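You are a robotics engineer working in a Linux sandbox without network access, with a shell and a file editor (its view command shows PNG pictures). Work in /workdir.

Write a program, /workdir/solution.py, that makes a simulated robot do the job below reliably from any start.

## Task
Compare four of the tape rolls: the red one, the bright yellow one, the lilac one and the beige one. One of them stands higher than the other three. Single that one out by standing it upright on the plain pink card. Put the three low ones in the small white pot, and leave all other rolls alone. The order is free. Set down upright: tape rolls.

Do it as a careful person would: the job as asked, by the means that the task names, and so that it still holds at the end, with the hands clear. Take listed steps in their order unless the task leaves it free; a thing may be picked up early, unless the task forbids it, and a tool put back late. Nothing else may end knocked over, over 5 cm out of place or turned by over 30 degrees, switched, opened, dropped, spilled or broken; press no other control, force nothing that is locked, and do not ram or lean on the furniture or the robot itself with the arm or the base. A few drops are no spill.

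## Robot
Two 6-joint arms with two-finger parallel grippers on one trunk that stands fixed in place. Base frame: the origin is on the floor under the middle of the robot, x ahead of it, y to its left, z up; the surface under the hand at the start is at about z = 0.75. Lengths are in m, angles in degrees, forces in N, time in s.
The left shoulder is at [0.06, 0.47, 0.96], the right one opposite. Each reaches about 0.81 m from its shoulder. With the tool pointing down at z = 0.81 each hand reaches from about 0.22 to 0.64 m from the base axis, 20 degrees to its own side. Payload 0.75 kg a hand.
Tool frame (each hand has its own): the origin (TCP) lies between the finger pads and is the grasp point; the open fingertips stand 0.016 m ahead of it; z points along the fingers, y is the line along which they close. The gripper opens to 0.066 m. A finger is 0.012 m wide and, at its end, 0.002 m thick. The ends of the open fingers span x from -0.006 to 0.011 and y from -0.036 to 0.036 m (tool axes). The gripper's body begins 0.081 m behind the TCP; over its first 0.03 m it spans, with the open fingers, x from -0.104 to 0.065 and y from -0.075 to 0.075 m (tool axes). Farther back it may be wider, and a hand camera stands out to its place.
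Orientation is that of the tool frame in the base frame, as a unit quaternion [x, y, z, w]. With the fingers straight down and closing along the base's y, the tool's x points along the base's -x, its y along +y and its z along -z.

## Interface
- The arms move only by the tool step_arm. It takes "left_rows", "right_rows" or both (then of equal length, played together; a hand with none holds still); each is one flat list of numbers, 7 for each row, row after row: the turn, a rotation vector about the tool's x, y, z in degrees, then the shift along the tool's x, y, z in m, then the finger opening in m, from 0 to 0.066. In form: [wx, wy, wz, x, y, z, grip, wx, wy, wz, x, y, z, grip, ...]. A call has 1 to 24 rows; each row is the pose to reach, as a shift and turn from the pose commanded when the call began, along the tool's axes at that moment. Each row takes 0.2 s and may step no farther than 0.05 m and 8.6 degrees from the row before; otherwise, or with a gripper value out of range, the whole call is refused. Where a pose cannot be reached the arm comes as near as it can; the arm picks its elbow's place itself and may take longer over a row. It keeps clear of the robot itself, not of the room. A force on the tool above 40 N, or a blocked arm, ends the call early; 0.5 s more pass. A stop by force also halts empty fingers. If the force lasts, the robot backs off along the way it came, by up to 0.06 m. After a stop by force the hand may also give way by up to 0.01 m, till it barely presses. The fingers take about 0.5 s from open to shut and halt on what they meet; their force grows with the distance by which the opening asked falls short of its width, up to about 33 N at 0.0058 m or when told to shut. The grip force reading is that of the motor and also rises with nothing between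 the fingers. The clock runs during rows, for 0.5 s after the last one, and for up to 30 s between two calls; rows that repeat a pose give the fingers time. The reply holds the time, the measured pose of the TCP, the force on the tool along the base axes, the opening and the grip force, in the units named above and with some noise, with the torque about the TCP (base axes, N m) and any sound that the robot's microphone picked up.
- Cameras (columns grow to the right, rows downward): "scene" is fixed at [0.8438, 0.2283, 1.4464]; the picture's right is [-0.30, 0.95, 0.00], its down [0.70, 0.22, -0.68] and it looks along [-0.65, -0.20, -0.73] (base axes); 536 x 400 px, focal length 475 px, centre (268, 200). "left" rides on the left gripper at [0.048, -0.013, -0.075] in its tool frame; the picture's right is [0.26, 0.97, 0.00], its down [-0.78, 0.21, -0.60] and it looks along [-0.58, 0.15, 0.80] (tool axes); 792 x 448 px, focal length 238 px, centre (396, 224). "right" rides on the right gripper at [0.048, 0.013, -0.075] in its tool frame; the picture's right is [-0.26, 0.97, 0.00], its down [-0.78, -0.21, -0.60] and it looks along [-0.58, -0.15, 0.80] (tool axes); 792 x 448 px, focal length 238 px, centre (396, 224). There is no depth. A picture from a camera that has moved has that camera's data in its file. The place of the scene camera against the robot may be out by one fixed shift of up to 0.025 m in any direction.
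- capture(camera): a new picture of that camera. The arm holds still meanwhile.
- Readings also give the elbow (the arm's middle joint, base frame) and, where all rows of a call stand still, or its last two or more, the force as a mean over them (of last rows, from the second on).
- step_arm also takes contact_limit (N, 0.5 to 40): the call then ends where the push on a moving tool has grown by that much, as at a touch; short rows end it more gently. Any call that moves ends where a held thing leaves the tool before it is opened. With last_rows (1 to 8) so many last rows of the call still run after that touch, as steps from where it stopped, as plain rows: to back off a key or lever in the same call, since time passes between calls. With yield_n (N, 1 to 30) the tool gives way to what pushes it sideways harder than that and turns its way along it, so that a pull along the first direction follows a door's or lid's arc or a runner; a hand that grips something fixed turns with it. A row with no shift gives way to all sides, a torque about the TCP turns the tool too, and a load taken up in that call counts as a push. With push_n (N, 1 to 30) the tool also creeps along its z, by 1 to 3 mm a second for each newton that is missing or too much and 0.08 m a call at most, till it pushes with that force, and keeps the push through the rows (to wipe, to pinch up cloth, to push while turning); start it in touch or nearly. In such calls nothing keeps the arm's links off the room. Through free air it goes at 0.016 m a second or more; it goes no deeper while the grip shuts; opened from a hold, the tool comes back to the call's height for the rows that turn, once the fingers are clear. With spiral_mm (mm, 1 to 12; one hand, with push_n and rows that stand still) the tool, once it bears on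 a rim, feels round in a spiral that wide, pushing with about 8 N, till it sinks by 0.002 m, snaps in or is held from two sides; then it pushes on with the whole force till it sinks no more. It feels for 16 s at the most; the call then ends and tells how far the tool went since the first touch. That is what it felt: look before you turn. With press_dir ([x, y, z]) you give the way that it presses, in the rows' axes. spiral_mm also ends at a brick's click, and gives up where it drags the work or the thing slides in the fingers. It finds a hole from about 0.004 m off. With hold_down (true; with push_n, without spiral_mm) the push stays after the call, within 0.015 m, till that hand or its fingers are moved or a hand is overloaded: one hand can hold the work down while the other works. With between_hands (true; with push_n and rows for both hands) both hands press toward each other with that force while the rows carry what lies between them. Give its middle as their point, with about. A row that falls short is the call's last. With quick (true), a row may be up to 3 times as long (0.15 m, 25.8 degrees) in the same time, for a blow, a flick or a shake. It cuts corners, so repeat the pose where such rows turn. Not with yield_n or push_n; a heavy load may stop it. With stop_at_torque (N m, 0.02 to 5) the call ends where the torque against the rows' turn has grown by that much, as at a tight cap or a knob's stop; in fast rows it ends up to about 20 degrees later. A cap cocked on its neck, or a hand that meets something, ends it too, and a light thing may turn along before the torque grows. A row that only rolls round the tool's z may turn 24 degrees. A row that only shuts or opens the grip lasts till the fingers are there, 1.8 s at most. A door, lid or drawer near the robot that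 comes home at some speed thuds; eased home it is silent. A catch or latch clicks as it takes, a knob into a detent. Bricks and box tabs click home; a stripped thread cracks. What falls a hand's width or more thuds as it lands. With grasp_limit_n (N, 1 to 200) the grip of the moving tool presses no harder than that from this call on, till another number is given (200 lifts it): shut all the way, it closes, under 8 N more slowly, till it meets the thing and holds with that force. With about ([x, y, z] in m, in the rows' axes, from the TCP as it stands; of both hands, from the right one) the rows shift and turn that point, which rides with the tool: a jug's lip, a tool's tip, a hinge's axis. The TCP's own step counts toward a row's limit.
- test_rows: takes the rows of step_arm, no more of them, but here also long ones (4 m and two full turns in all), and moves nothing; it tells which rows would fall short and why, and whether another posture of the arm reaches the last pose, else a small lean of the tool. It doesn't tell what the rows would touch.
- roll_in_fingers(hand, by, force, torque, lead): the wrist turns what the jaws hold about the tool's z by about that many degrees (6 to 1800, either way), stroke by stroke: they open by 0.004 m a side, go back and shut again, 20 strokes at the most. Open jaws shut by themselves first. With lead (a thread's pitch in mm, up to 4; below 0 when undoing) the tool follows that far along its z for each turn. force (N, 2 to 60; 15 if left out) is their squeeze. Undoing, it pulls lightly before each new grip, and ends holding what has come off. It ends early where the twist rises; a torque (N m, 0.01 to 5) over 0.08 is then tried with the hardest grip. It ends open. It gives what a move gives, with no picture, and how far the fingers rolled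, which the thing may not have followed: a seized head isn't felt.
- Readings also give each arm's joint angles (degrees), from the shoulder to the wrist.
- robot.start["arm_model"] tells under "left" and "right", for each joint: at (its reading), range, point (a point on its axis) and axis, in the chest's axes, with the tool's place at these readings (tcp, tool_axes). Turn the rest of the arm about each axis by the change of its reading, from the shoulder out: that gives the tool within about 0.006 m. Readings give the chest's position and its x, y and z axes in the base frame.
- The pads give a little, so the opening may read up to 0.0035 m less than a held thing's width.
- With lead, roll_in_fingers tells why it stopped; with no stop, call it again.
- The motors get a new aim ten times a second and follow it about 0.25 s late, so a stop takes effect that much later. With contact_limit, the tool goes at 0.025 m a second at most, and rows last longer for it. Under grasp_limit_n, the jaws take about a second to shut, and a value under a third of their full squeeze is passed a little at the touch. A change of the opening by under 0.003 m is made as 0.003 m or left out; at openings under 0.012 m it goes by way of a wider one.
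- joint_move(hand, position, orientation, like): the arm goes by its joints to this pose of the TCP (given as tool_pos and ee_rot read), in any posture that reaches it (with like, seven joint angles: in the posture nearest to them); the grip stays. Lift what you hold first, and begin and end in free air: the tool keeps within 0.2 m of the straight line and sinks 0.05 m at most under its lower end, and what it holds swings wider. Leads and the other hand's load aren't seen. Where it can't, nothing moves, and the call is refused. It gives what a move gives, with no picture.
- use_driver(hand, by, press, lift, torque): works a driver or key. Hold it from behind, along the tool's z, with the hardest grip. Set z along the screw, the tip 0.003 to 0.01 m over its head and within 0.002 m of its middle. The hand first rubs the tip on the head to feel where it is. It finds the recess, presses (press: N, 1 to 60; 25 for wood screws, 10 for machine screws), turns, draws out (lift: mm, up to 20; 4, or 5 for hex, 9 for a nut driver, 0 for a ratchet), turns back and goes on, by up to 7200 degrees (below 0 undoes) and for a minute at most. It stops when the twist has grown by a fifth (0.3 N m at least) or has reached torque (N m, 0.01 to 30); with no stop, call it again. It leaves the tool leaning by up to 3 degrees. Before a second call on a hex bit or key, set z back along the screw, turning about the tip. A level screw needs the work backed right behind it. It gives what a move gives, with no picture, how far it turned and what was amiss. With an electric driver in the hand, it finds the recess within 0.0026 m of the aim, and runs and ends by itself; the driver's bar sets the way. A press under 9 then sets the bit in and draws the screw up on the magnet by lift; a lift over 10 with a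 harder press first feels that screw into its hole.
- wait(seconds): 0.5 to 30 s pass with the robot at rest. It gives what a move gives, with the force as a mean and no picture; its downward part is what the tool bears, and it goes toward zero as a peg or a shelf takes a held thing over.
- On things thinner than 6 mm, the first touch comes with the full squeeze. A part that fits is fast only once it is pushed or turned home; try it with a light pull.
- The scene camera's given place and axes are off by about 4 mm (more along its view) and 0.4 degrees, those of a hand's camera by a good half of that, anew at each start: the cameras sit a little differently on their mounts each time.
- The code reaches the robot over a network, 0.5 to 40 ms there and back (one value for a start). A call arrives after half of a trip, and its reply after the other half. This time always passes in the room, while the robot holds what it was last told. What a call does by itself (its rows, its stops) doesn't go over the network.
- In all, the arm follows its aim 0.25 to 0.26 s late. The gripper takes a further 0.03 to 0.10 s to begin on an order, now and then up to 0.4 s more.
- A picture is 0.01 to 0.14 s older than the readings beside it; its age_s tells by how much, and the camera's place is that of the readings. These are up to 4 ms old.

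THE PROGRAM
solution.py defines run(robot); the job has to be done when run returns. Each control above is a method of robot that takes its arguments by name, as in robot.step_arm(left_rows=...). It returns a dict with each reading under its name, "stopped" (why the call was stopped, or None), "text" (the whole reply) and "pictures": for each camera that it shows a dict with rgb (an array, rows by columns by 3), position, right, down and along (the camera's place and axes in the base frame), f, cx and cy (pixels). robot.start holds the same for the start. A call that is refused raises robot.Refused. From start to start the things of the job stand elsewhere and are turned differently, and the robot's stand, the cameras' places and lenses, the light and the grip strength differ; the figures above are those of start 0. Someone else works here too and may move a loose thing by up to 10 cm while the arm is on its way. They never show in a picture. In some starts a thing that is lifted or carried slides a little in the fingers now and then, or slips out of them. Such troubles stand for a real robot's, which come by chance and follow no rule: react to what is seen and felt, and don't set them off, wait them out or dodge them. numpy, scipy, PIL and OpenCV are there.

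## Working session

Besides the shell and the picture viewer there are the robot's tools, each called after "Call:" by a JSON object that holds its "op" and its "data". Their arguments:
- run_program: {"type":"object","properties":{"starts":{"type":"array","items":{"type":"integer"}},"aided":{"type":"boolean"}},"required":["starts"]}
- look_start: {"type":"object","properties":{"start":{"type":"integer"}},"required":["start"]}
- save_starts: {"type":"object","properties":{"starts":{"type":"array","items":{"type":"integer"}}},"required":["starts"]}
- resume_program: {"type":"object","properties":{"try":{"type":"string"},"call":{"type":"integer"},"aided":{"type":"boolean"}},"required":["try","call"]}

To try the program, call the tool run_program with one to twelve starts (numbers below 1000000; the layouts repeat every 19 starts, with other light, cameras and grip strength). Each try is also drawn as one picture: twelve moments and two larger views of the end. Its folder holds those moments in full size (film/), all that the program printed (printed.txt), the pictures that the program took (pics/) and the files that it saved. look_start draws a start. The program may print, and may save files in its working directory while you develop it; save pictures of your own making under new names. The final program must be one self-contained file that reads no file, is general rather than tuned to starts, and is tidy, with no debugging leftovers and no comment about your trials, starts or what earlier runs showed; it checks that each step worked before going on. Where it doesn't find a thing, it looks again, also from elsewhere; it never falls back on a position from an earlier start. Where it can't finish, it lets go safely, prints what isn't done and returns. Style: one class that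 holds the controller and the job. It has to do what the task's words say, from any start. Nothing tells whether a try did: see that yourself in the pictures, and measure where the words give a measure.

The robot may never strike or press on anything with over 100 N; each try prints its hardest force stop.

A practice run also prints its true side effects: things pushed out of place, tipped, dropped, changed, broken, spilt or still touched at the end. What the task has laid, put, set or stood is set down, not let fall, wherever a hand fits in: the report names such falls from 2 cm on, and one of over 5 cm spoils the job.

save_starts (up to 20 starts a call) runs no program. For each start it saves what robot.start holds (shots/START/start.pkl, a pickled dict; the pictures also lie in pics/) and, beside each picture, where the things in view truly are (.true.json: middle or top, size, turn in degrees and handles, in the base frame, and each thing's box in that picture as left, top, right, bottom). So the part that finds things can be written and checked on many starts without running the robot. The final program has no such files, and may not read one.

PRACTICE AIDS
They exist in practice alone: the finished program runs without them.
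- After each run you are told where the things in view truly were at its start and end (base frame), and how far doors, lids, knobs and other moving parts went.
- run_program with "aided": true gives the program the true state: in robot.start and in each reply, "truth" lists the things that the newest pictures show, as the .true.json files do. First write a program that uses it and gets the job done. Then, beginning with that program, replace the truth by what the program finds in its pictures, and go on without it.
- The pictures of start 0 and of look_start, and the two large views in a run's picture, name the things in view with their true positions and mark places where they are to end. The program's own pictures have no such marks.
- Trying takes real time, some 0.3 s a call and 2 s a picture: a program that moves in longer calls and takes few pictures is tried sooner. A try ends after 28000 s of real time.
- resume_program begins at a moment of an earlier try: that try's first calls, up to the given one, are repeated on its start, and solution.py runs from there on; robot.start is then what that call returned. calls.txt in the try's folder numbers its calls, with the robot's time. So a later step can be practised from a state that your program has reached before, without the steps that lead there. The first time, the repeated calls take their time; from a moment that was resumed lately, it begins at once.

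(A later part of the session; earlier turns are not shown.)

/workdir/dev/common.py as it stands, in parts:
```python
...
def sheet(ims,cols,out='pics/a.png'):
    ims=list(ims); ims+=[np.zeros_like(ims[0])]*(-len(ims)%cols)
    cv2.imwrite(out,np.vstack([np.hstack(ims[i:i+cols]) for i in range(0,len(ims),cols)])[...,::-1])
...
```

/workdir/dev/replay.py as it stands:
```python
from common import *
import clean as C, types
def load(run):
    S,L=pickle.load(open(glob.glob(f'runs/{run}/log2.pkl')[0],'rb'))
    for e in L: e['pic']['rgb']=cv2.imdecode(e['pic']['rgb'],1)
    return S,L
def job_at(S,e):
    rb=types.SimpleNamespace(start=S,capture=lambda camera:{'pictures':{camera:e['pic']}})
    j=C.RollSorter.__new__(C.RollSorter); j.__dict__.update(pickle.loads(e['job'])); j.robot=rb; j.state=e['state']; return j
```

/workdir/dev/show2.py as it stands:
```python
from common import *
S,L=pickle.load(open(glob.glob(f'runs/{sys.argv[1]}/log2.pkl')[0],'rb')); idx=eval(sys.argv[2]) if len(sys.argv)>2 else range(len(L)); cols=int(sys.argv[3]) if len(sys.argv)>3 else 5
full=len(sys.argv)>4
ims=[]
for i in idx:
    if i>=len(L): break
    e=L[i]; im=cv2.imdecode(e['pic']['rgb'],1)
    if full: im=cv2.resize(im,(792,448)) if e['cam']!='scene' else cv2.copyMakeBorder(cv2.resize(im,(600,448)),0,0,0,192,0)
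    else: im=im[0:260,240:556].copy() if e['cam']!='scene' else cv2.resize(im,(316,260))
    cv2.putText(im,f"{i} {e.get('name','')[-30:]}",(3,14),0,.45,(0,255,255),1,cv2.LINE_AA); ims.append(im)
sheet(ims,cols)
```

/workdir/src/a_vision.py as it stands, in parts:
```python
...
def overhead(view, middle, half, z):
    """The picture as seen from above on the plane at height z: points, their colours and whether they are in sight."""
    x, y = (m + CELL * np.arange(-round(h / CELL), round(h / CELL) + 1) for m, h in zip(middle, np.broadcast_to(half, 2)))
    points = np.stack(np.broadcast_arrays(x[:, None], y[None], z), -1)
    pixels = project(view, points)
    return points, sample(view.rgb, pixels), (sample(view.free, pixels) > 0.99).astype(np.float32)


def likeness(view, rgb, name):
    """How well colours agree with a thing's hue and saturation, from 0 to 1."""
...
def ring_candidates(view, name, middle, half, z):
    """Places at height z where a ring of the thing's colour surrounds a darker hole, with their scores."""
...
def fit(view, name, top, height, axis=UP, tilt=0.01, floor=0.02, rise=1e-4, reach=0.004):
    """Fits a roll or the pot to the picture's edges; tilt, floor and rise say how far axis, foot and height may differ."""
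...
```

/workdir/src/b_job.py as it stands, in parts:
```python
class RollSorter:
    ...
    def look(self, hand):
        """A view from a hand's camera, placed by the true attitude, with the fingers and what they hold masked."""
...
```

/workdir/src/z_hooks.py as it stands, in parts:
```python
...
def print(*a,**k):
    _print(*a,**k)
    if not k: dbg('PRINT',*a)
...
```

View /workdir/pics/a.png

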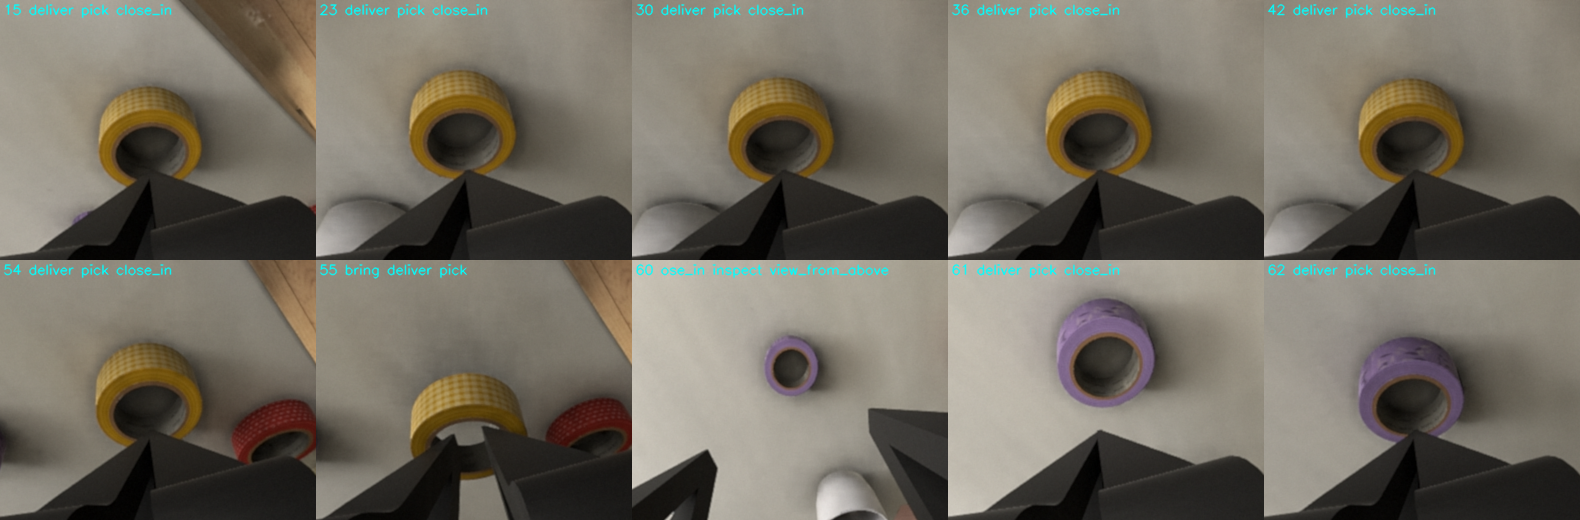

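```bash
cd /workdir && sed 's/  */ /g' runs/012_start3/dbg.txt | awk '/=== BRING red/{c++} /=== BRING beige/{c=0} c>=1' | cut -c1-250 | sed -E 's/elb ([0-9.]+) \[[^]]*\] \[[^]]*\]/elb \1/' | awk 'NR>22' | head -75
```

```text
left t 264.8 goal [ 0.4133 -0.0015 0.7673] err [ 0.4 -0.2 1.8] [-0.2 -0.2 -0.1] F [3.3, -5.2, 8.1] w 0.0122 elb 52.4 T red [0.413, 0.002, 0.757] tilt 0 z [0.75, 0.765] 
GRIP left 0.001 -> 0.0 t 266.3 T red [0.413, 0.002, 0.757] tilt 0 z [0.75, 0.765] T pot [0.521, -0.014, 0.785] tilt 0 z [0.75, 0.82]
left t 268.0 goal [ 0.4137 -0.0013 0.866 ] err [0.2 0.2 0.2] [ 0.2 0.1 -0.1] F [-1.2, 1.8, -8.5] w 0.0 elb 46.6 T red [0.413, 0.002, 0.757] tilt 0 z [0.75, 0.765] 
PLAN red right lean 24 pot [ 0.5195 -0.0035 0.8186]
left t 269.6 goal [0.3929 0.0516 0.9457] err [1.3 0.2 2.9] [-0.6 -0.6 0.3] F [13.7, -18.0, 1.0] w 0.0 elb 63.5 T red [0.413, 0.002, 0.757] tilt 0 z [0.75, 0.765] 
right t 275.5 goal [ 0.4055 -0.0086 0.8959] err [-0.5 1.4 2.2] [ 0. 0.4 -0.3] F [-14.3, -21.0, -3.3] w 0.0659 elb 51.5 T red [0.413, 0.002, 0.757] tilt 0 z [0.75, 0.765] 
 PIC 74 right call 217
 find red [0.4128 0.0124 0.7601] h 0.0150 match 0.89 seen 1.00 col 1.00 dT [-0.2 10.4 -4.9] skew [1. 4. 3.8] cpu 0.06
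right t 277.8 goal [0.4136 0.0135 0.808 ] err [-1.9 0.7 2.8] [-0.1 -0.2 0.2] F [1.2, 2.5, 3.9] w 0.0 elb 75.3 T red [0.413, 0.002, 0.757] tilt 0 z [0.75, 0.765] 
 PIC 75 right call 219
 find red [0.4077 0.0149 0.7643] h 0.0149 match 0.90 seen 1.00 col 1.00 dT [-5.3 12.9 -0.7] skew [-0. 2.5 1.8] cpu 0.06
right t 279.1 goal [0.4086 0.0161 0.7923] err [-0.7 -0.4 -2.2] [-0.4 0.2 -0.2] F [-5.8, -8.7, 3.7] w 0.0 elb 75.4 T red [0.413, 0.002, 0.757] tilt 0 z [0.75, 0.765] 
 PIC 76 right call 221
 find red [0.4073 0.015 0.7643] h 0.0149 match 0.91 seen 0.75 col 1.00 dT [-5.7 13. -0.7] skew [-0.1 2.4 1.6] cpu 0.07
right t 280.6 goal [0.4082 0.0162 0.7723] err [-0.6 0.7 0. ] [-0.2 0.2 0. ] F [-1.3, -0.5, 5.5] w 0.0 elb 75.4 T red [0.413, 0.002, 0.757] tilt 0 z [0.75, 0.765] 
GRIP right 0.03 -> 0.0241 t 286.1 T red [0.417, 0.008, 0.757] tilt 0 z [0.75, 0.765] T pot [0.521, -0.014, 0.785] tilt 0 z [0.75, 0.82]
PRINT Trouble with the red roll: the fingers have no hold in the red roll.
GRIP right 0.001 -> 0.0 t 287.3 T red [0.416, 0.008, 0.757] tilt 0 z [0.75, 0.765] T pot [0.521, -0.014, 0.785] tilt 0 z [0.75, 0.82]
right t 289.0 goal [0.408 0.0179 0.8656] err [ 0.1 -1.2 -0.6] [-0.1 0.1 0.1] F [-0.4, 1.3, -8.2] w 0.0 elb 72.9 T red [0.416, 0.008, 0.757] tilt 0 z [0.75, 0.765] 
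right t 290.8 goal [ 0.5022 -0.0211 0.8958] err [-1.2 0.5 -0.5] [-0.2 0.4 -0.1] F [-18.1, -18.7, -2.8] w 0.0659 elb 50.2 T red [0.416, 0.008, 0.757] tilt 0 z [0.75, 0.765] 
 PIC 77 right call 227
 find pot [ 0.5196 -0.0031 0.8183] h 0.0700 match 0.64 seen 1.00 col 1.00 dT [-1.4 10.9 -1.7] skew [0.8 3.1 3.5] cpu 0.10
right t 292.1 goal [ 0.5021 -0.0208 0.8958] err [-0. 0.4 -1.5] [-0.4 0.2 -0. ] F [20.6, 22.3, 0.9] w 0.0659 elb 50.1 T red [0.416, 0.008, 0.757] tilt 0 z [0.75, 0.765] 
 PIC 78 right call 229
 find pot [ 0.5193 -0.0045 0.8195] h 0.0700 match 0.65 seen 1.00 col 1.00 dT [-1.7 9.5 -0.5] skew [0.3 3. 3.6] cpu 0.11
INPOT red False 0.00 T red [0.416, 0.008, 0.757] tilt 0 z [0.75, 0.765] T pot [0.521, -0.014, 0.785] tilt 0 z [0.75, 0.82]
right t 294.1 goal [0.3984 0.0026 0.896 ] err [ 1.5 -0.6 0.1] [-0.5 0.3 -0.1] F [14.4, 20.8, -0.8] w 0.0659 elb 53.2 T red [0.416, 0.008, 0.757] tilt 0 z [0.75, 0.765] 
 PIC 79 right call 231
 find red [0.416 0.0183 0.7602] h 0.0150 match 0.90 seen 1.00 col 1.00 dT [-0. 10.3 -4.8] skew [0.5 3.8 3.9] cpu 0.06
 PIC 80 scene call 232
PLAN red left lean 6 spot [ 0.36 -0.028 0.75 ]
right t 295.9 goal [ 0.3803 -0.0525 0.9717] err [0.4 0.8 2.9] [-0.2 0.1 0. ] F [12.6, 18.2, 1.4] w 0.0659 elb 65.5 T red [0.416, 0.008, 0.757] tilt 0 z [0.75, 0.765] 
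left t 302.1 goal [0.4121 0.0233 0.8959] err [ 0. 1.7 -0.6] [0.5 0.1 0.3] F [-16.8, 22.8, -4.8] w 0.0659 elb 50.7 T red [0.416, 0.008, 0.757] tilt 0 z [0.75, 0.765] 
 PIC 81 left call 236
 find red [0.4154 0.0048 0.7606] h 0.0150 match 0.93 seen 1.00 col 1.00 dT [-0.6 -3.2 -4.4] skew [-0.3 0.8 -0.3] cpu 0.06
left t 304.4 goal [0.4168 0.003 0.8076] err [ 0.8 -1.3 2.1] [-0.4 -0.4 0.1] F [5.4, -5.9, 5.0] w 0.0 elb 52.1 T red [0.416, 0.008, 0.757] tilt 0 z [0.75, 0.765] 
 PIC 82 left call 238
 find red [0.4152 0.006 0.7628] h 0.0150 match 0.97 seen 0.88 col 1.00 dT [-0.8 -2. -2.2] skew [-0.2 0.8 -0.2] cpu 0.09
left t 305.8 goal [0.4166 0.0042 0.7898] err [-1.5 0.5 -2.5] [0.2 0.1 0.1] F [-12.2, 16.2, 1.5] w 0.0 elb 53.5 T red [0.416, 0.008, 0.757] tilt 0 z [0.75, 0.765] 
 PIC 83 left call 240
 find red [0.4155 0.006 0.7628] h 0.0150 match 0.99 seen 0.60 col 1.00 dT [-0.5 -2. -2.2] skew [-0.2 0.8 -0.1] cpu 0.07
left t 307.5 goal [0.4169 0.0042 0.7697] err [-0.9 0.2 -0.7] [0.3 0.1 0.1] F [-5.5, 5.6, 4.3] w 0.0 elb 53.3 T red [0.416, 0.008, 0.757] tilt 0 z [0.75, 0.765] 
GRIP left 0.03 -> 0.0154 t 313.6 T red [0.416, 0.007, 0.758] tilt 0 z [0.75, 0.765] T pot [0.521, -0.014, 0.785] tilt 0 z [0.75, 0.82]
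left t 314.7 goal [0.4171 0.0035 0.7917] err [-0.4 0.7 -0.7] [-0. -0.1 -0. ] F [5.5, -7.0, -7.6] w 0.0154 elb 53.4 T red [0.416, 0.008, 0.777] tilt 0 z [0.769, 0.784] 
 PIC 84 left call 244
 held [ 3.5 -0.2 8.1] axis [-0.1 0.3]
left t 317.2 goal [ 0.3615 -0.0301 0.8234] err [ 1.5 -2.2 2.7] [-0.4 -0.3 0.2] F [4.1, -5.0, 5.5] w 0.0154 elb 52.5 T red [0.363, -0.028, 0.812] tilt 0 z [0.804, 0.819] 
 PIC 85 left call 246
 held [ 3.3 -0.1 8.8] axis [-0.3 0.5]
left t 318.7 goal [ 0.3612 -0.03 0.7819] err [-0.7 -0.7 1.1] [0.1 0. 0.1] F [3.3, -6.0, 5.1] w 0.0154 elb 54.6 T red [0.36, -0.027, 0.769] tilt 0 z [0.761, 0.776] 
left t 320.0 goal [ 0.3612 -0.03 0.7699] err [-1.1 -0.2 1.6] [ 0.1 -0.1 0.1] F [-0.5, -2.4, 8.9] w 0.0154 elb 55.1 T red [0.36, -0.026, 0.758] tilt 0 z [0.75, 0.765] 
GRIP left 0.001 -> 0.0 t 321.1 T red [0.36, -0.026, 0.757] tilt 0 z [0.75, 0.765] T pot [0.521, -0.014, 0.785] tilt 0 z [0.75, 0.82]
left t 323.0 goal [ 0.3607 -0.03 0.8659] err [-0.5 2.9 -6.5] [ 0.7 0.5 -0. ] F [0.1, 0.4, -8.9] w 0.0 elb 50.4 T red [0.36, -0.026, 0.757] tilt 0 z [0.75, 0.765] 
PLAN red right lean 24 pot [ 0.5193 -0.0045 0.8195]
left t 324.8 goal [0.3473 0.0283 0.9451] err [-0.5 1.4 0.8] [0.3 0. 0. ] F [6.3, -9.8, -3.0] w 0.0 elb 64.8 T red [0.36, -0.026, 0.757] tilt 0 z [0.75, 0.765] 
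right t 330.5 goal [ 0.3566 -0.033 0.8959] err [0. 1.7 0.5] [ 0. 0. -0.3] F [-10.9, -16.3, -2.0] w 0.0659 elb 70.3 T red [0.36, -0.026, 0.757] tilt 0 z [0.75, 0.765] 
 PIC 86 right call 254
 find red [ 0.3597 -0.016 0.7597] h 0.0150 match 0.90 seen 1.00 col 1.00 dT [-0.3 10. -5.3] skew [0.6 4. 3.5] cpu 0.07
right t 333.0 goal [ 0.3605 -0.0148 0.8077] err [-2.7 -2. -3. ] [-0.9 0.1 0.3] F [-1.1, 0.4, 5.1] w 0.0 elb 92.6 T red [0.36, -0.026, 0.757] tilt 0 z [0.75, 0.765] 
 PIC 87 right call 256
 find red [ 0.3536 -0.0132 0.7642] h 0.0149 match 0.88 seen 0.98 col 1.00 dT [-6.4 12.8 -0.8] skew [-0.5 2.1 1.5] cpu 0.07
right t 334.1 goal [ 0.3544 -0.0119 0.7922] err [-2.2 -0.6 -1.8] [-0.8 0.3 -0.1] F [-2.5, -5.7, 5.3] w 0.0 elb 92.6 T red [0.36, -0.026, 0.757] tilt 0 z [0.75, 0.765] 
 PIC 88 right call 258
 find red [ 0.3533 -0.0125 0.7644] h 0.0149 match 0.92 seen 0.73 col 1.00 dT [-6.7 13.5 -0.6] skew [-0.6 2.1 1.4] cpu 0.06
right t 335.6 goal [ 0.3541 -0.0113 0.7724] err [-0.9 2.4 2. ] [ 0.2 -0.1 -0.1] F [0.6, 1.2, 5.0] w 0.0 elb 92.6 T red [0.36, -0.026, 0.757] tilt 0 z [0.75, 0.765] 
GRIP right 0.03 -> 0.0184 t 341.1 T red [0.361, -0.022, 0.758] tilt 1 z [0.75, 0.766] T pot [0.521, -0.014, 0.785] tilt 0 z [0.75, 0.82]
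right t 342.3 goal [ 0.3544 -0.0086 0.7963] err [2. 2.4 3.4] [ 0.3 -0.1 -0.1] F [1.7, 1.1, -7.9] w 0.03 elb 91.9 T red [0.36, -0.018, 0.774] tilt 6 z [0.764, 0.784] 
PRINT Trouble with the red roll: the red roll is no longer on the fingers.
GRIP right 0.001 -> 0.0 t 343.2 T red [0.372, -0.026, 0.773] tilt 11 z [0.761, 0.786] T pot [0.521, -0.014, 0.785] tilt 0 z [0.75, 0.82]
right t 344.6 goal [ 0.3558 -0.0056 0.8656] err [1. 1.7 3.7] [ 0.3 -0. 0. ] F [0.2, -0.9, -8.9] w 0.0 elb 89.3 T red [0.372, -0.024, 0.842] tilt 12 z [0.829, 0.855] 
right t 346.7 goal [ 0.5021 -0.0219 0.8958] err [-0.9 1.6 -1.8] [-0.2 0.6 0.3] F [-19.1, -19.1, -2.1] w 0.0659 elb 50.1 T red [0.485, -0.017, 0.868] tilt 10 z [0.855, 0.881] 
 PIC 89 right call 265
 find pot None skew [0.6 3.1 3.7] cpu 0.09
right t 348.5 goal [ 0.4685 -0.0683 0.969 ] err [-2.6 -0.2 -1.8] [-0.2 0.6 -0.2] F [15.0, 16.5, 0.6] w 0.0659 elb 66.2 T red [0.448, -0.065, 0.941] tilt 12 z [0.927, 0.954] 
 PIC 90 scene call 268
```

```bash
cd /workdir && python3 dev/show2.py 012_start3 "[88,89,91,92]" 2 full
```

```text
(no output)
```

View /workdir/pics/a.png

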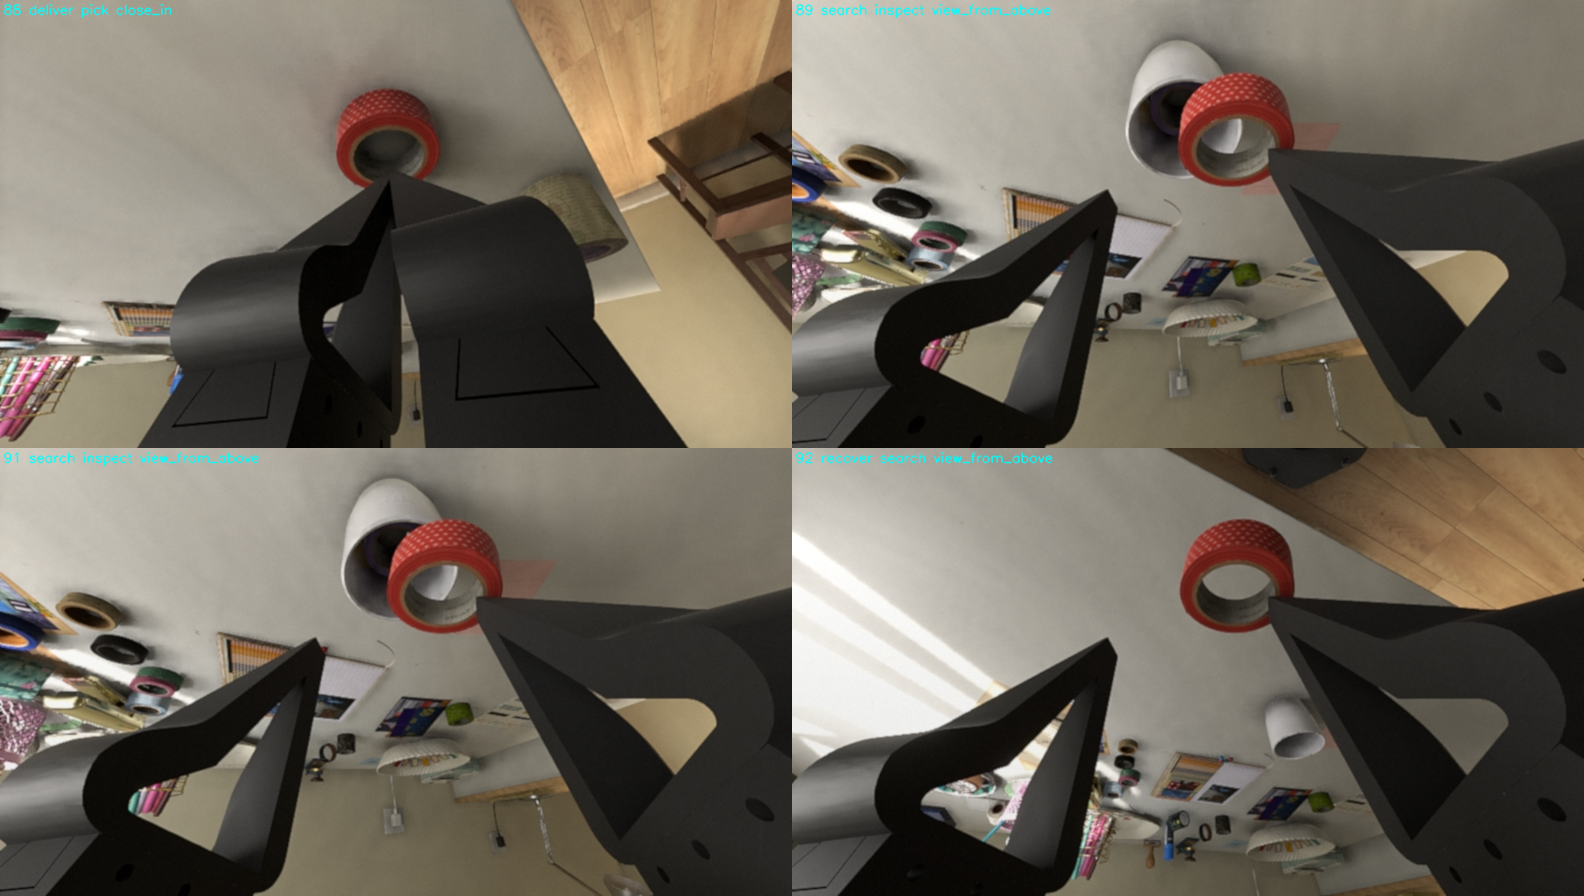

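```bash
cd /workdir && for r in 012_start13 012_start10; do echo "## $r"; sed 's/  */ /g' runs/$r/dbg.txt | awk '/=== BRING lilac/{c++} /=== BRING beige/{c=0} c>=1' | grep "find\|PIC\|PRINT" | sed 's/cpu.*//' | tr '\n' ' ' | sed 's/ PIC/\nPIC/g' | cut -c1-170 | head -34 | tail -24; done
```

```text
## 012_start13
PIC 43 left call 125  find lilac [ 0.3181 -0.0165 0.7633] h 0.0148 match 0.91 seen 0.77 col 1.00 dT [ 2.1 3.5 -1.7] skew [ 0.8 -1.2 -1.1]  
PIC 44 left call 127  find lilac None skew [ 0.8 -1.2 -1.2]  
PIC 45 left call 129  find lilac [ 0.3161 -0.0167 0.7626] h 0.0148 match 0.90 seen 1.00 col 1.00 dT [ 0.1 3.3 -2.4] skew [ 1. -1.3 -0.8]  
PIC 46 left call 131  find lilac None skew [ 0.9 -1.2 -1.1]  
PIC 47 left call 133  find lilac [ 0.3156 -0.0164 0.7622] h 0.0148 match 0.89 seen 1.00 col 1.00 dT [-0.4 3.6 -2.8] skew [ 1.1 -1.2 -0.8]  
PIC 48 left call 135  find lilac None skew [ 1.1 -1.1 -1.1]  PRINT Trouble with the lilac roll: the lilac does not keep still. 
PIC 49 left call 139  find pot [0.4787 0.0571 0.8185] h 0.0700 match 0.76 seen 1.00 col 1.00 dT [ 1.7 2.1 -1.5] skew [ 1. -1.3 -0.8]  
PIC 50 left call 141  find pot [0.4788 0.0568 0.8187] h 0.0700 match 0.79 seen 1.00 col 1.00 dT [ 1.8 1.8 -1.3] skew [ 0.9 -1.5 -0.8]  
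PIC 51 left call 143  find lilac [ 0.3165 -0.0178 0.7629] h 0.0148 match 0.89 seen 1.00 col 1.00 dT [ 0.5 2.2 -2.1] skew [ 0.5 -1.5 -0.9]  
PIC 52 left call 145  find lilac [ 0.3166 -0.0173 0.7627] h 0.0148 match 0.89 seen 1.00 col 1.00 dT [ 0.6 2.7 -2.3] skew [ 0.7 -1.4 -1. ]  
PIC 53 left call 147  find lilac [ 0.3181 -0.0166 0.7634] h 0.0148 match 0.91 seen 0.81 col 1.00 dT [ 2.1 3.4 -1.6] skew [ 0.7 -1.4 -1.3]  
PIC 54 left call 149  find lilac None skew [ 0.7 -1.3 -1.4]  
PIC 55 left call 151  find lilac [ 0.3161 -0.0166 0.7625] h 0.0148 match 0.90 seen 1.00 col 1.00 dT [ 0.1 3.4 -2.5] skew [ 1. -1.3 -1. ]  
PIC 56 left call 153  find lilac None skew [ 0.9 -1.2 -1.3]  
PIC 57 left call 155  find lilac [ 0.3159 -0.0161 0.7627] h 0.0148 match 0.89 seen 1.00 col 1.00 dT [-0.1 3.9 -2.3] skew [ 1.2 -1.1 -1.1]  
PIC 58 left call 157  find lilac [ 0.3179 -0.0161 0.763 ] h 0.0148 match 0.88 seen 0.81 col 1.00 dT [ 1.9 3.9 -2. ] skew [ 1.2 -1. -1.4]  
PIC 59 left call 159  find lilac None skew [ 1.2 -1. -1.5]  
PIC 60 left call 161  find lilac [ 0.315 -0.0151 0.762 ] h 0.0148 match 0.89 seen 1.00 col 1.00 dT [-1. 4.9 -3. ] skew [ 1.5 -0.9 -1.1]  
PIC 61 left call 163  find lilac [ 0.318 -0.016 0.7632] h 0.0148 match 0.90 seen 0.79 col 1.00 dT [ 2. 4. -1.8] skew [ 1.5 -0.9 -1.4]  
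PIC 62 left call 165  find lilac [ 0.3184 -0.0164 0.7638] h 0.0148 match 0.88 seen 0.65 col 1.00 dT [ 2.4 3.6 -1.2] skew [ 1.5 -0.8 -1.5]  
PIC 63 left call 169 
PIC 64 left call 171  find pot [0.4755 0.0587 0.8197] h 0.0700 match 0.78 seen 1.00 col 1.00 dT [-1.5 3.7 -0.3] skew [ 1.8 -0.3 -1. ]  
PIC 65 left call 173  find pot [0.478 0.0581 0.819 ] h 0.0700 match 0.84 seen 0.66 col 1.00 dT [ 1. 3.1 -1. ] skew [ 1.8 -0.5 -1. ]  
PIC 66 left call 175  find pot [0.4785 0.0588 0.8212] h 0.0700 match 0.75 seen 0.67 col 0.97 dT [1.5 3.8 1.2] skew [ 1.8 -0.5 -1.1]  
## 012_start10
PIC 30 left call 90  find lilac [ 0.2773 -0.0476 0.7654] h 0.0142 match 0.95 seen 0.84 col 1.00 dT [-0.7 -2.6 0.4] skew [ 0.5 -0.8 -0.4]  
PIC 31 left call 92  find lilac None skew [ 0.5 -0.7 -0.5]  
PIC 32 left call 94  find lilac [ 0.2779 -0.0471 0.7653] h 0.0142 match 0.92 seen 1.00 col 1.00 dT [-0.1 -2.1 0.3] skew [ 0.6 -0.8 -0.2]  
PIC 33 left call 96  find lilac [ 0.2772 -0.0472 0.7653] h 0.0142 match 0.92 seen 0.88 col 1.00 dT [-0.8 -2.2 0.3] skew [ 0.7 -0.7 -0.4]  
PIC 34 left call 98  find lilac None skew [ 0.7 -0.7 -0.4]  
PIC 35 left call 100  find lilac [ 0.2779 -0.0467 0.7653] h 0.0142 match 0.91 seen 1.00 col 1.00 dT [-0.1 -1.7 0.3] skew [ 0.9 -0.8 -0.2]  
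PIC 36 left call 102  find lilac [ 0.2772 -0.0471 0.7648] h 0.0142 match 0.94 seen 0.83 col 1.00 dT [-0.8 -2.1 -0.2] skew [ 0.9 -0.7 -0.3]  
PIC 37 left call 104  find lilac None skew [ 0.8 -0.7 -0.4]  
PIC 38 left call 106  find lilac [ 0.2775 -0.0466 0.7652] h 0.0142 match 0.92 seen 1.00 col 1.00 dT [-0.5 -1.6 0.2] skew [ 1. -0.7 -0.1]  
PIC 39 left call 108  find lilac [ 0.2774 -0.0472 0.7655] h 0.0142 match 0.94 seen 0.78 col 1.00 dT [-0.6 -2.2 0.5] skew [ 1. -0.6 -0.3]  
PIC 40 left call 110  find lilac None skew [ 1. -0.6 -0.4]  PRINT Trouble with the lilac roll: the lilac does not keep still. 
PIC 41 left call 114  find pot [0.3974 0.002 0.8207] h 0.0700 match 0.76 seen 1.00 col 1.00 dT [ 0.4 -2. 0.7] skew [ 0.8 -0.6 -0.1]  
PIC 42 left call 116  find pot [0.3971 0.0019 0.8203] h 0.0700 match 0.79 seen 1.00 col 1.00 dT [ 0.1 -2.1 0.3] skew [ 0.8 -0.7 -0. ]  
PIC 43 left call 118  find lilac [ 0.2779 -0.0472 0.7654] h 0.0142 match 0.91 seen 1.00 col 1.00 dT [-0.1 -2.2 0.4] skew [ 0.8 -0.7 -0.1]  
PIC 44 left call 120  find lilac [ 0.2776 -0.0469 0.7656] h 0.0142 match 0.89 seen 1.00 col 1.00 dT [-0.4 -1.9 0.6] skew [ 1. -0.7 -0.1]  
PIC 45 left call 122  find lilac [ 0.2771 -0.0473 0.7655] h 0.0142 match 0.95 seen 0.78 col 1.00 dT [-0.9 -2.3 0.5] skew [ 1. -0.6 -0.3]  
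PIC 46 left call 124  find lilac None skew [ 1. -0.6 -0.3]  
PIC 47 left call 126  find lilac [ 0.2777 -0.0465 0.7654] h 0.0142 match 0.90 seen 1.00 col 1.00 dT [-0.3 -1.5 0.4] skew [ 1. -0.6 -0.1]  
PIC 48 left call 128  find lilac [ 0.2772 -0.0469 0.7653] h 0.0142 match 0.93 seen 0.82 col 1.00 dT [-0.8 -1.9 0.3] skew [ 1. -0.6 -0.2]  
PIC 49 left call 130  find lilac None skew [ 1. -0.6 -0.3]  
PIC 50 left call 132  find lilac [ 0.2776 -0.046 0.7647] h 0.0142 match 0.89 seen 1.00 col 1.00 dT [-0.4 -1. -0.3] skew [ 1.2 -0.6 -0.1]  
PIC 51 left call 134  find lilac [ 0.2773 -0.047 0.765 ] h 0.0142 match 0.91 seen 0.83 col 1.00 dT [-0.7 -2. -0. ] skew [ 1.2 -0.6 -0.3]  
PIC 52 left call 136  find lilac None skew [ 1.2 -0.6 -0.3]  
PIC 53 left call 138  find lilac [ 0.2774 -0.0459 0.7655] h 0.0142 match 0.91 seen 1.00 col 1.00 dT [-0.6 -0.9 0.5] skew [ 1.3 -0.6 -0.1]  
```

```bash
cd /workdir && sed 's/  */ /g' runs/012_start18/dbg.txt | awk '/=== BRING lilac/{c++} /=== BRING yellow/{c=0} c>=1' | sed -E 's/elb ([0-9.]+) \[[^]]*\] \[[^]]*\]/elb \1/' | cut -c1-230 | head -36
```

```text
=== BRING lilac pot
PLAN lilac right lean 4 pot [ 0.4722 -0.1668 0.82 ]
right t 16.1 goal [ 0.3928 -0.2702 0.8959] err [1.3 1.7 0.3] [ 0. 0.3 -0.2] F [12.7, 10.1, -1.2] w 0.066 elb 108.2 T lilac [0.397, -0.265, 0.757] tilt 0 z [0.75, 0.765] 
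 PIC 5 right call 13
 find lilac [ 0.3971 -0.2642 0.7638] h 0.0143 match 0.92 seen 1.00 col 1.00 dT [ 0.1 0.8 -1.2] skew [ 0.1 -0.2 -0. ] cpu 0.05
right t 18.3 goal [ 0.3991 -0.263 0.8106] err [ 0. -1.1 0.1] [-0.1 -0.1 -0.1] F [4.3, 1.0, 5.7] w 0.0 elb 111.9 T lilac [0.397, -0.268, 0.758] tilt 0 z [0.75, 0.765] 
 PIC 6 right call 15
 find lilac [ 0.3969 -0.2654 0.7632] h 0.0143 match 0.91 seen 0.82 col 1.00 dT [-0.1 2.6 -1.8] skew [ 0.1 -0.2 -0. ] cpu 0.04
right t 19.5 goal [ 0.3989 -0.2642 0.7901] err [-0.1 -0.1 0.9] [-0.1 -0.1 -0.2] F [4.2, 2.4, 6.1] w 0.0 elb 112.5 T lilac [0.392, -0.362, 0.757] tilt 0 z [0.75, 0.765] 
 PIC 7 right call 17
 find lilac [ 0.3862 -0.3631 0.764 ] h 0.0144 match 0.97 seen 0.98 col 1.00 dT [-5.8 -1.1 -1. ] skew [-0.1 -0.1 0.3] cpu 0.07
right t 21.8 goal [ 0.3804 -0.365 0.8959] err [-0.2 0.6 1. ] [-0. -0.2 -0.2] F [13.5, 6.2, -4.4] w 0.0657 elb 120.5 T lilac [0.392, -0.362, 0.757] tilt 0 z [0.75, 0.765] 
 PIC 8 right call 19
 find lilac [ 0.3914 -0.3617 0.7639] h 0.0143 match 0.92 seen 1.00 col 1.00 dT [-0.6 0.3 -1.1] skew [-0.1 -0. 0.1] cpu 0.05
right t 24.0 goal [ 0.3937 -0.361 0.8107] err [-0.4 -0.9 1.4] [ 0.1 0.1 -0.1] F [4.0, 0.9, 6.2] w 0.0 elb 122.8 T lilac [0.392, -0.362, 0.757] tilt 0 z [0.75, 0.765] 
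 PIC 9 right call 21
 find lilac [ 0.3912 -0.3621 0.7638] h 0.0143 match 0.92 seen 0.82 col 1.00 dT [-0.8 -0.1 -1.2] skew [-0.1 -0. 0.2] cpu 0.06
right t 25.2 goal [ 0.3934 -0.3614 0.7907] err [ 0.1 -0. -0. ] [ 0. -0.3 0.2] F [3.7, 0.7, 5.9] w 0.0 elb 123.6 T lilac [0.392, -0.362, 0.757] tilt 0 z [0.75, 0.765] 
 PIC 10 right call 23
 find lilac [ 0.3912 -0.3626 0.7646] h 0.0143 match 0.90 seen 0.64 col 1.00 dT [-0.8 -0.6 -0.4] skew [-0.1 -0. 0.2] cpu 0.07
right t 26.7 goal [ 0.3934 -0.3619 0.7715] err [-0.4 -0.7 -0.8] [-0.2 0.2 0.2] F [0.0, 0.8, 5.7] w 0.0 elb 123.7 T lilac [0.392, -0.362, 0.757] tilt 0 z [0.75, 0.765] 
GRIP right 0.03 -> 0.0109 t 32.2 T lilac [0.392, -0.362, 0.757] tilt 0 z [0.75, 0.765] T pot [0.479, -0.167, 0.785] tilt 0 z [0.75, 0.82]
right t 33.3 goal [ 0.3933 -0.3626 0.7907] err [4.4 0.7 1.2] [ 0.1 -0.4 -0.2] F [-2.5, 0.1, -9.5] w 0.0109 elb 122.8 T lilac [0.396, -0.362, 0.779] tilt 1 z [0.771, 0.787] 
 PIC 11 right call 27
 held [2.6 0.4 5.1] axis [-0.5 0. ]
right t 36.1 goal [ 0.5061 -0.2163 0.8959] err [ 1.3 -0.9 -1. ] [-0. -0. -0.] F [-16.8, -10.2, -2.0] w 0.0109 elb 73.7 T lilac [0.506, -0.218, 0.883] tilt 0 z [0.875, 0.89] 
 PIC 12 right call 29
 held [ 2.2 -0.2 4.9] axis [-0.4 0.5]
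 find pot None skew [-0.1 -0.1 0.1] cpu 0.10
PRINT Trouble with the lilac roll: the pot is not where it was.
right t 37.4 goal [ 0.5061 -0.2163 0.8959] err [-2.2 -0.6 -2.5] [-0.4 0.6 0.2] F [20.9, 11.0, 0.0] w 0.0109 elb 74.0 T lilac [0.502, -0.218, 0.881] tilt 0 z [0.873, 0.888] 
 PIC 13 right call 31
 held [ 2. -0. 5.2] axis [0.4 0.5]
 find pot [ 0.4818 -0.165 0.8199] h 0.0700 match 0.75 seen 0.85 col 1.00 dT [ 2.8 2. -0.1] skew [-0.1 -0.1 0.1] cpu 0.12
right t 38.7 goal [ 0.5152 -0.2149 0.8959] err [ 0.4 -0.4 -0.3] [-0. 0.1 0.2] F [-18.2, -9.5, -1.8] w 0.0109 elb 70.7 T lilac [0.514, -0.216, 0.883] tilt 0 z [0.876, 0.891] 
 PIC 14 right call 33
```

```bash
cd /workdir && cat dev/common.py; cat > dev/f1.py <<'EOF'
from replay import *
cases=[('012_start13',44,'lilac'),('012_start13',46,'lilac'),('012_start10',31,'lilac'),('012_start18',12,'pot'),('012_start3',17,'pot')]
ims=[]
for run,i,name in cases:
    S,L=load(run); e=L[i]; j=job_at(S,e); v=j.look(e['cam'])
    h=C.POT_HEIGHT if name=='pot' else j.heights[name]
    c=C.ring_candidates(v,name,j.things[name].top[:2],0.13,C.TABLE+h)
    print(run,i,name,j.things[name].top,[(p.round(4),round(float(s),2)) for p,s in c])
    for top in [p for p,s in c]+[j.things[name].top]:
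        t=C.fit(v,name,top,h,tilt=0.08 if j.arms[e['cam']].held is None else 0.01); print('   ',t.top.round(4),t.axis.round(3),'seen %.2f col %.2f match %.2f'%(t.seen,t.colour,t.match))
    pts,rgb,free=C.overhead(v,j.things[name].top[:2],0.07,C.TABLE+h)
    like=C.likeness(v,rgb,name)*free
    ims+= [cv2.resize(np.clip(rgb*(0.4+0.6*free[...,None]),0,255).astype(np.uint8),(284,284),interpolation=0), cv2.resize(np.dstack([(like*255).astype(np.uint8)]*3),(284,284),interpolation=0)]
sheet(ims,4)
EOF
cd /workdir && PYTHONPATH=dev python3 dev/f1.py
```

```text
import pickle,numpy as np,cv2,sys,json,glob
sys.path.insert(0,'/workdir/dev')
np.set_printoptions(linewidth=220,suppress=True,precision=2)
NAMES={'beige':'wide map tape roll','card':'pink journalling card','pot':'small white pot','red':'spare red tape roll','lilac':'spare lilac tape roll','yellow':'spare mustard tape roll'}
from scipy.spatial.transform import Rotation
def toolpose(e,h=None):
    h=h or e['cam']; s=e['state']
    return np.array(s[h+'_tool_pos']),Rotation.from_quat(s[h+'_ee_rot']).as_matrix(),s[h+'_width']
def crop(V,view,rgb,r,size=260,half=None):
    pts,found,good=r.dbg[:3]; px=V.project(view,pts); c=(px.max(0)+px.min(0))/2; half=half or max(16,np.ptp(px,axis=0).max()*.62)
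    k=size/2/half; Mx=np.array([[k,0,size/2-k*c[0]],[0,k,size/2-k*c[1]]])
    im=cv2.warpAffine(rgb,Mx,(size,size),flags=cv2.INTER_CUBIC)
    for p,g in zip(px,good):
        q=(Mx@np.r_[p,1]*16).round().astype(int); cv2.circle(im,tuple(q),12,(0,255,0) if g else (255,0,255),-1,cv2.LINE_AA,4)
    return im
def sheet(ims,cols,out='pics/a.png'):
    ims=list(ims); ims+=[np.zeros_like(ims[0])]*(-len(ims)%cols)
    cv2.imwrite(out,np.vstack([np.hstack(ims[i:i+cols]) for i in range(0,len(ims),cols)])[...,::-1])
def calib(V,L):
    out={}
    for h in ('left','right'):
        S=[]
        for e in L:
            if e['cam']==h and e['state'][h+'_width']>.06:
                t,R,w=toolpose(e); p=e['pic']; v=V.make_view(p); v.eye=R.T@(p['position']-t); v.axes=v.axes@R
                s,q=V.mount_error(v,w)
                if q>.7: S.append(s)
        if S: out[h]=np.median(S,0); out[h+'sd']=np.std(S,0)
    return out
def handview(V,e,cal):
    t,R,w=toolpose(e); p=e['pic']
    return V.make_view(p,eye=p['position']+R@cal[e['cam']],hidden=[t+V.finger(w,s,[0,.06]).reshape(-1,3)@R.T for s in(-1,1)])Traceback (most recent call last):
  File "/workdir/dev/f1.py", line 1, in <module>
    from replay import *
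  File "/workdir/dev/replay.py", line 1, in <module>
    from common import *
  File "/workdir/dev/common.py", line 1, in <module>
    import pickle,numpy as np,cv2,sys,json,glob
ModuleNotFoundError: No module named 'cv2'
```

View /workdir/pics/a.png

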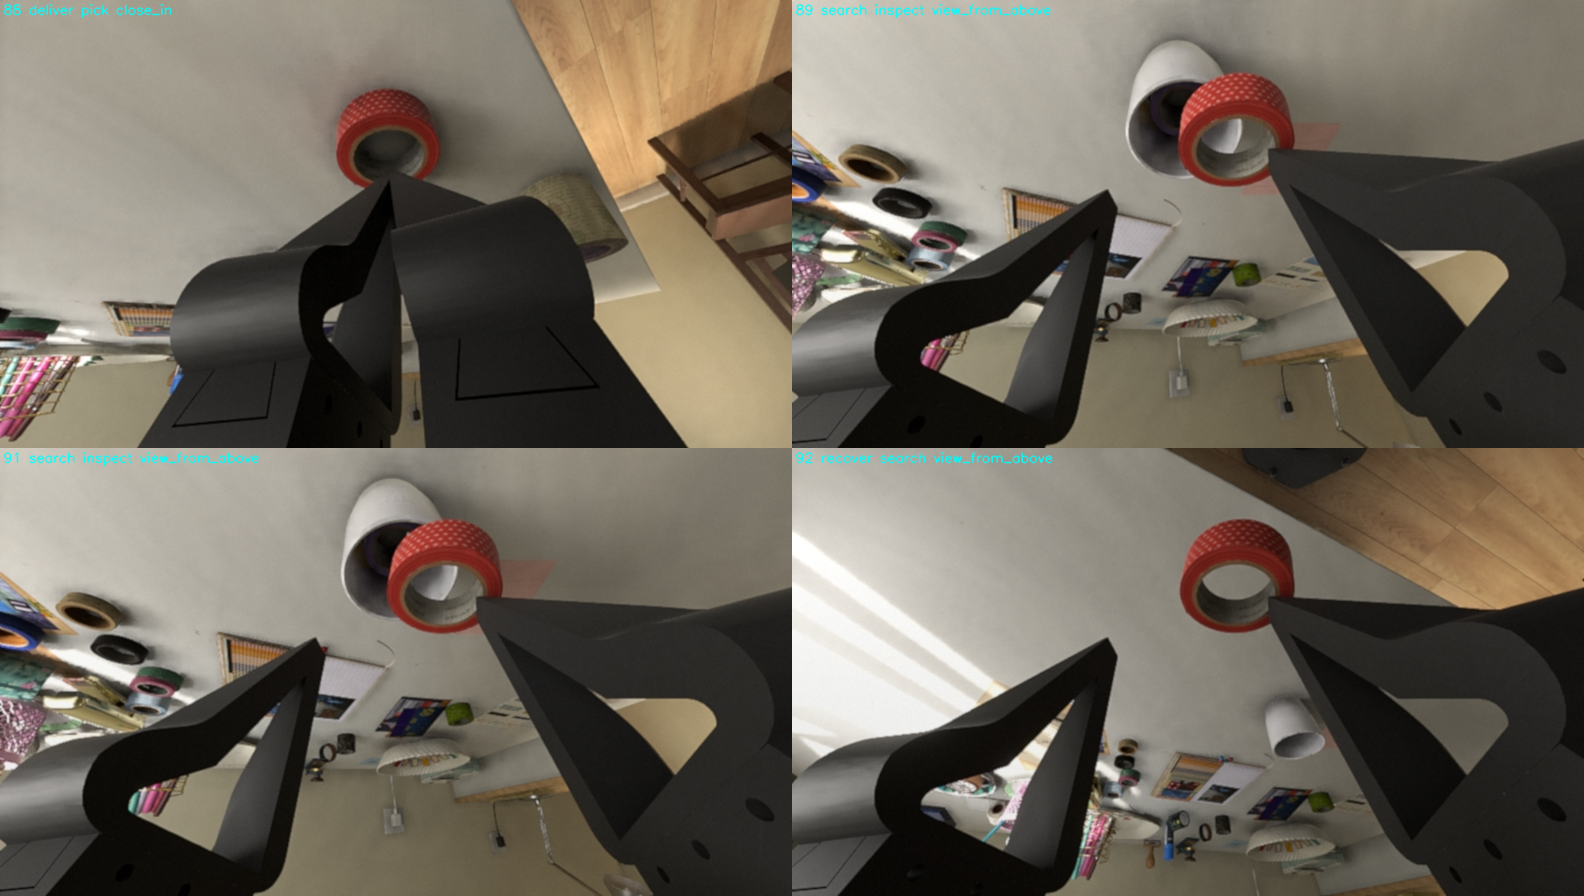

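```bash
cd /workdir && python3 dev/f1.py
```

```text
012_start13 44 lilac [ 0.32 -0.02  0.76] [(array([ 0.32, -0.02,  0.76]), 0.88)]
    [ 0.32 -0.02  0.77] [-0.18  0.25  0.95] seen 0.61 col 1.00 match 0.83
    [ 0.32 -0.02  0.76] [ 0.01 -0.01  1.  ] seen 0.64 col 1.00 match 0.90
012_start13 46 lilac [ 0.32 -0.02  0.76] [(array([ 0.32, -0.02,  0.76]), 0.86)]
    [ 0.32 -0.02  0.76] [-0.11  0.17  0.98] seen 0.74 col 1.00 match 0.73
    [ 0.32 -0.02  0.76] [ 0.   -0.01  1.  ] seen 0.76 col 1.00 match 0.92
012_start10 31 lilac [ 0.28 -0.05  0.77] [(array([ 0.28, -0.05,  0.76]), 0.88)]
    [ 0.28 -0.05  0.77] [-0.14  0.24  0.96] seen 0.63 col 1.00 match 0.85
    [ 0.28 -0.05  0.77] [-0.14  0.24  0.96] seen 0.63 col 1.00 match 0.86
012_start18 12 pot [ 0.47 -0.17  0.82] [(array([ 0.48, -0.17,  0.82]), 0.93), (array([ 0.5 , -0.07,  0.82]), 0.66), (array([ 0.48, -0.08,  0.82]), 0.51)]
    [ 0.48 -0.16  0.81] [ 0.01 -0.01  1.  ] seen 0.93 col 1.00 match 0.52
    [ 0.5  -0.07  0.82] [0. 0. 1.] seen 0.61 col 1.00 match 0.08
    [ 0.48 -0.08  0.81] [-0.  0.  1.] seen 0.75 col 0.96 match 0.11
    [ 0.48 -0.16  0.82] [0. 0. 1.] seen 1.00 col 1.00 match 0.25
012_start3 17 pot [ 0.52 -0.02  0.82] [(array([ 0.53, -0.01,  0.82]), 0.88), (array([ 0.65, -0.1 ,  0.82]), 0.64), (array([ 0.46, -0.05,  0.82]), 0.5)]
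    [0.52 0.   0.81] [-0.01 -0.01  1.  ] seen 0.91 col 1.00 match 0.31
    [ 0.67 -0.09  0.8 ] [ 0. -0.  1.] seen 0.58 col 0.93 match 0.24
    [ 0.45 -0.06  0.84] [ 0. -0.  1.] seen 0.21 col 1.00 match 0.14
    [ 0.52 -0.01  0.82] [-0.01  0.    1.  ] seen 0.83 col 1.00 match 0.24
```

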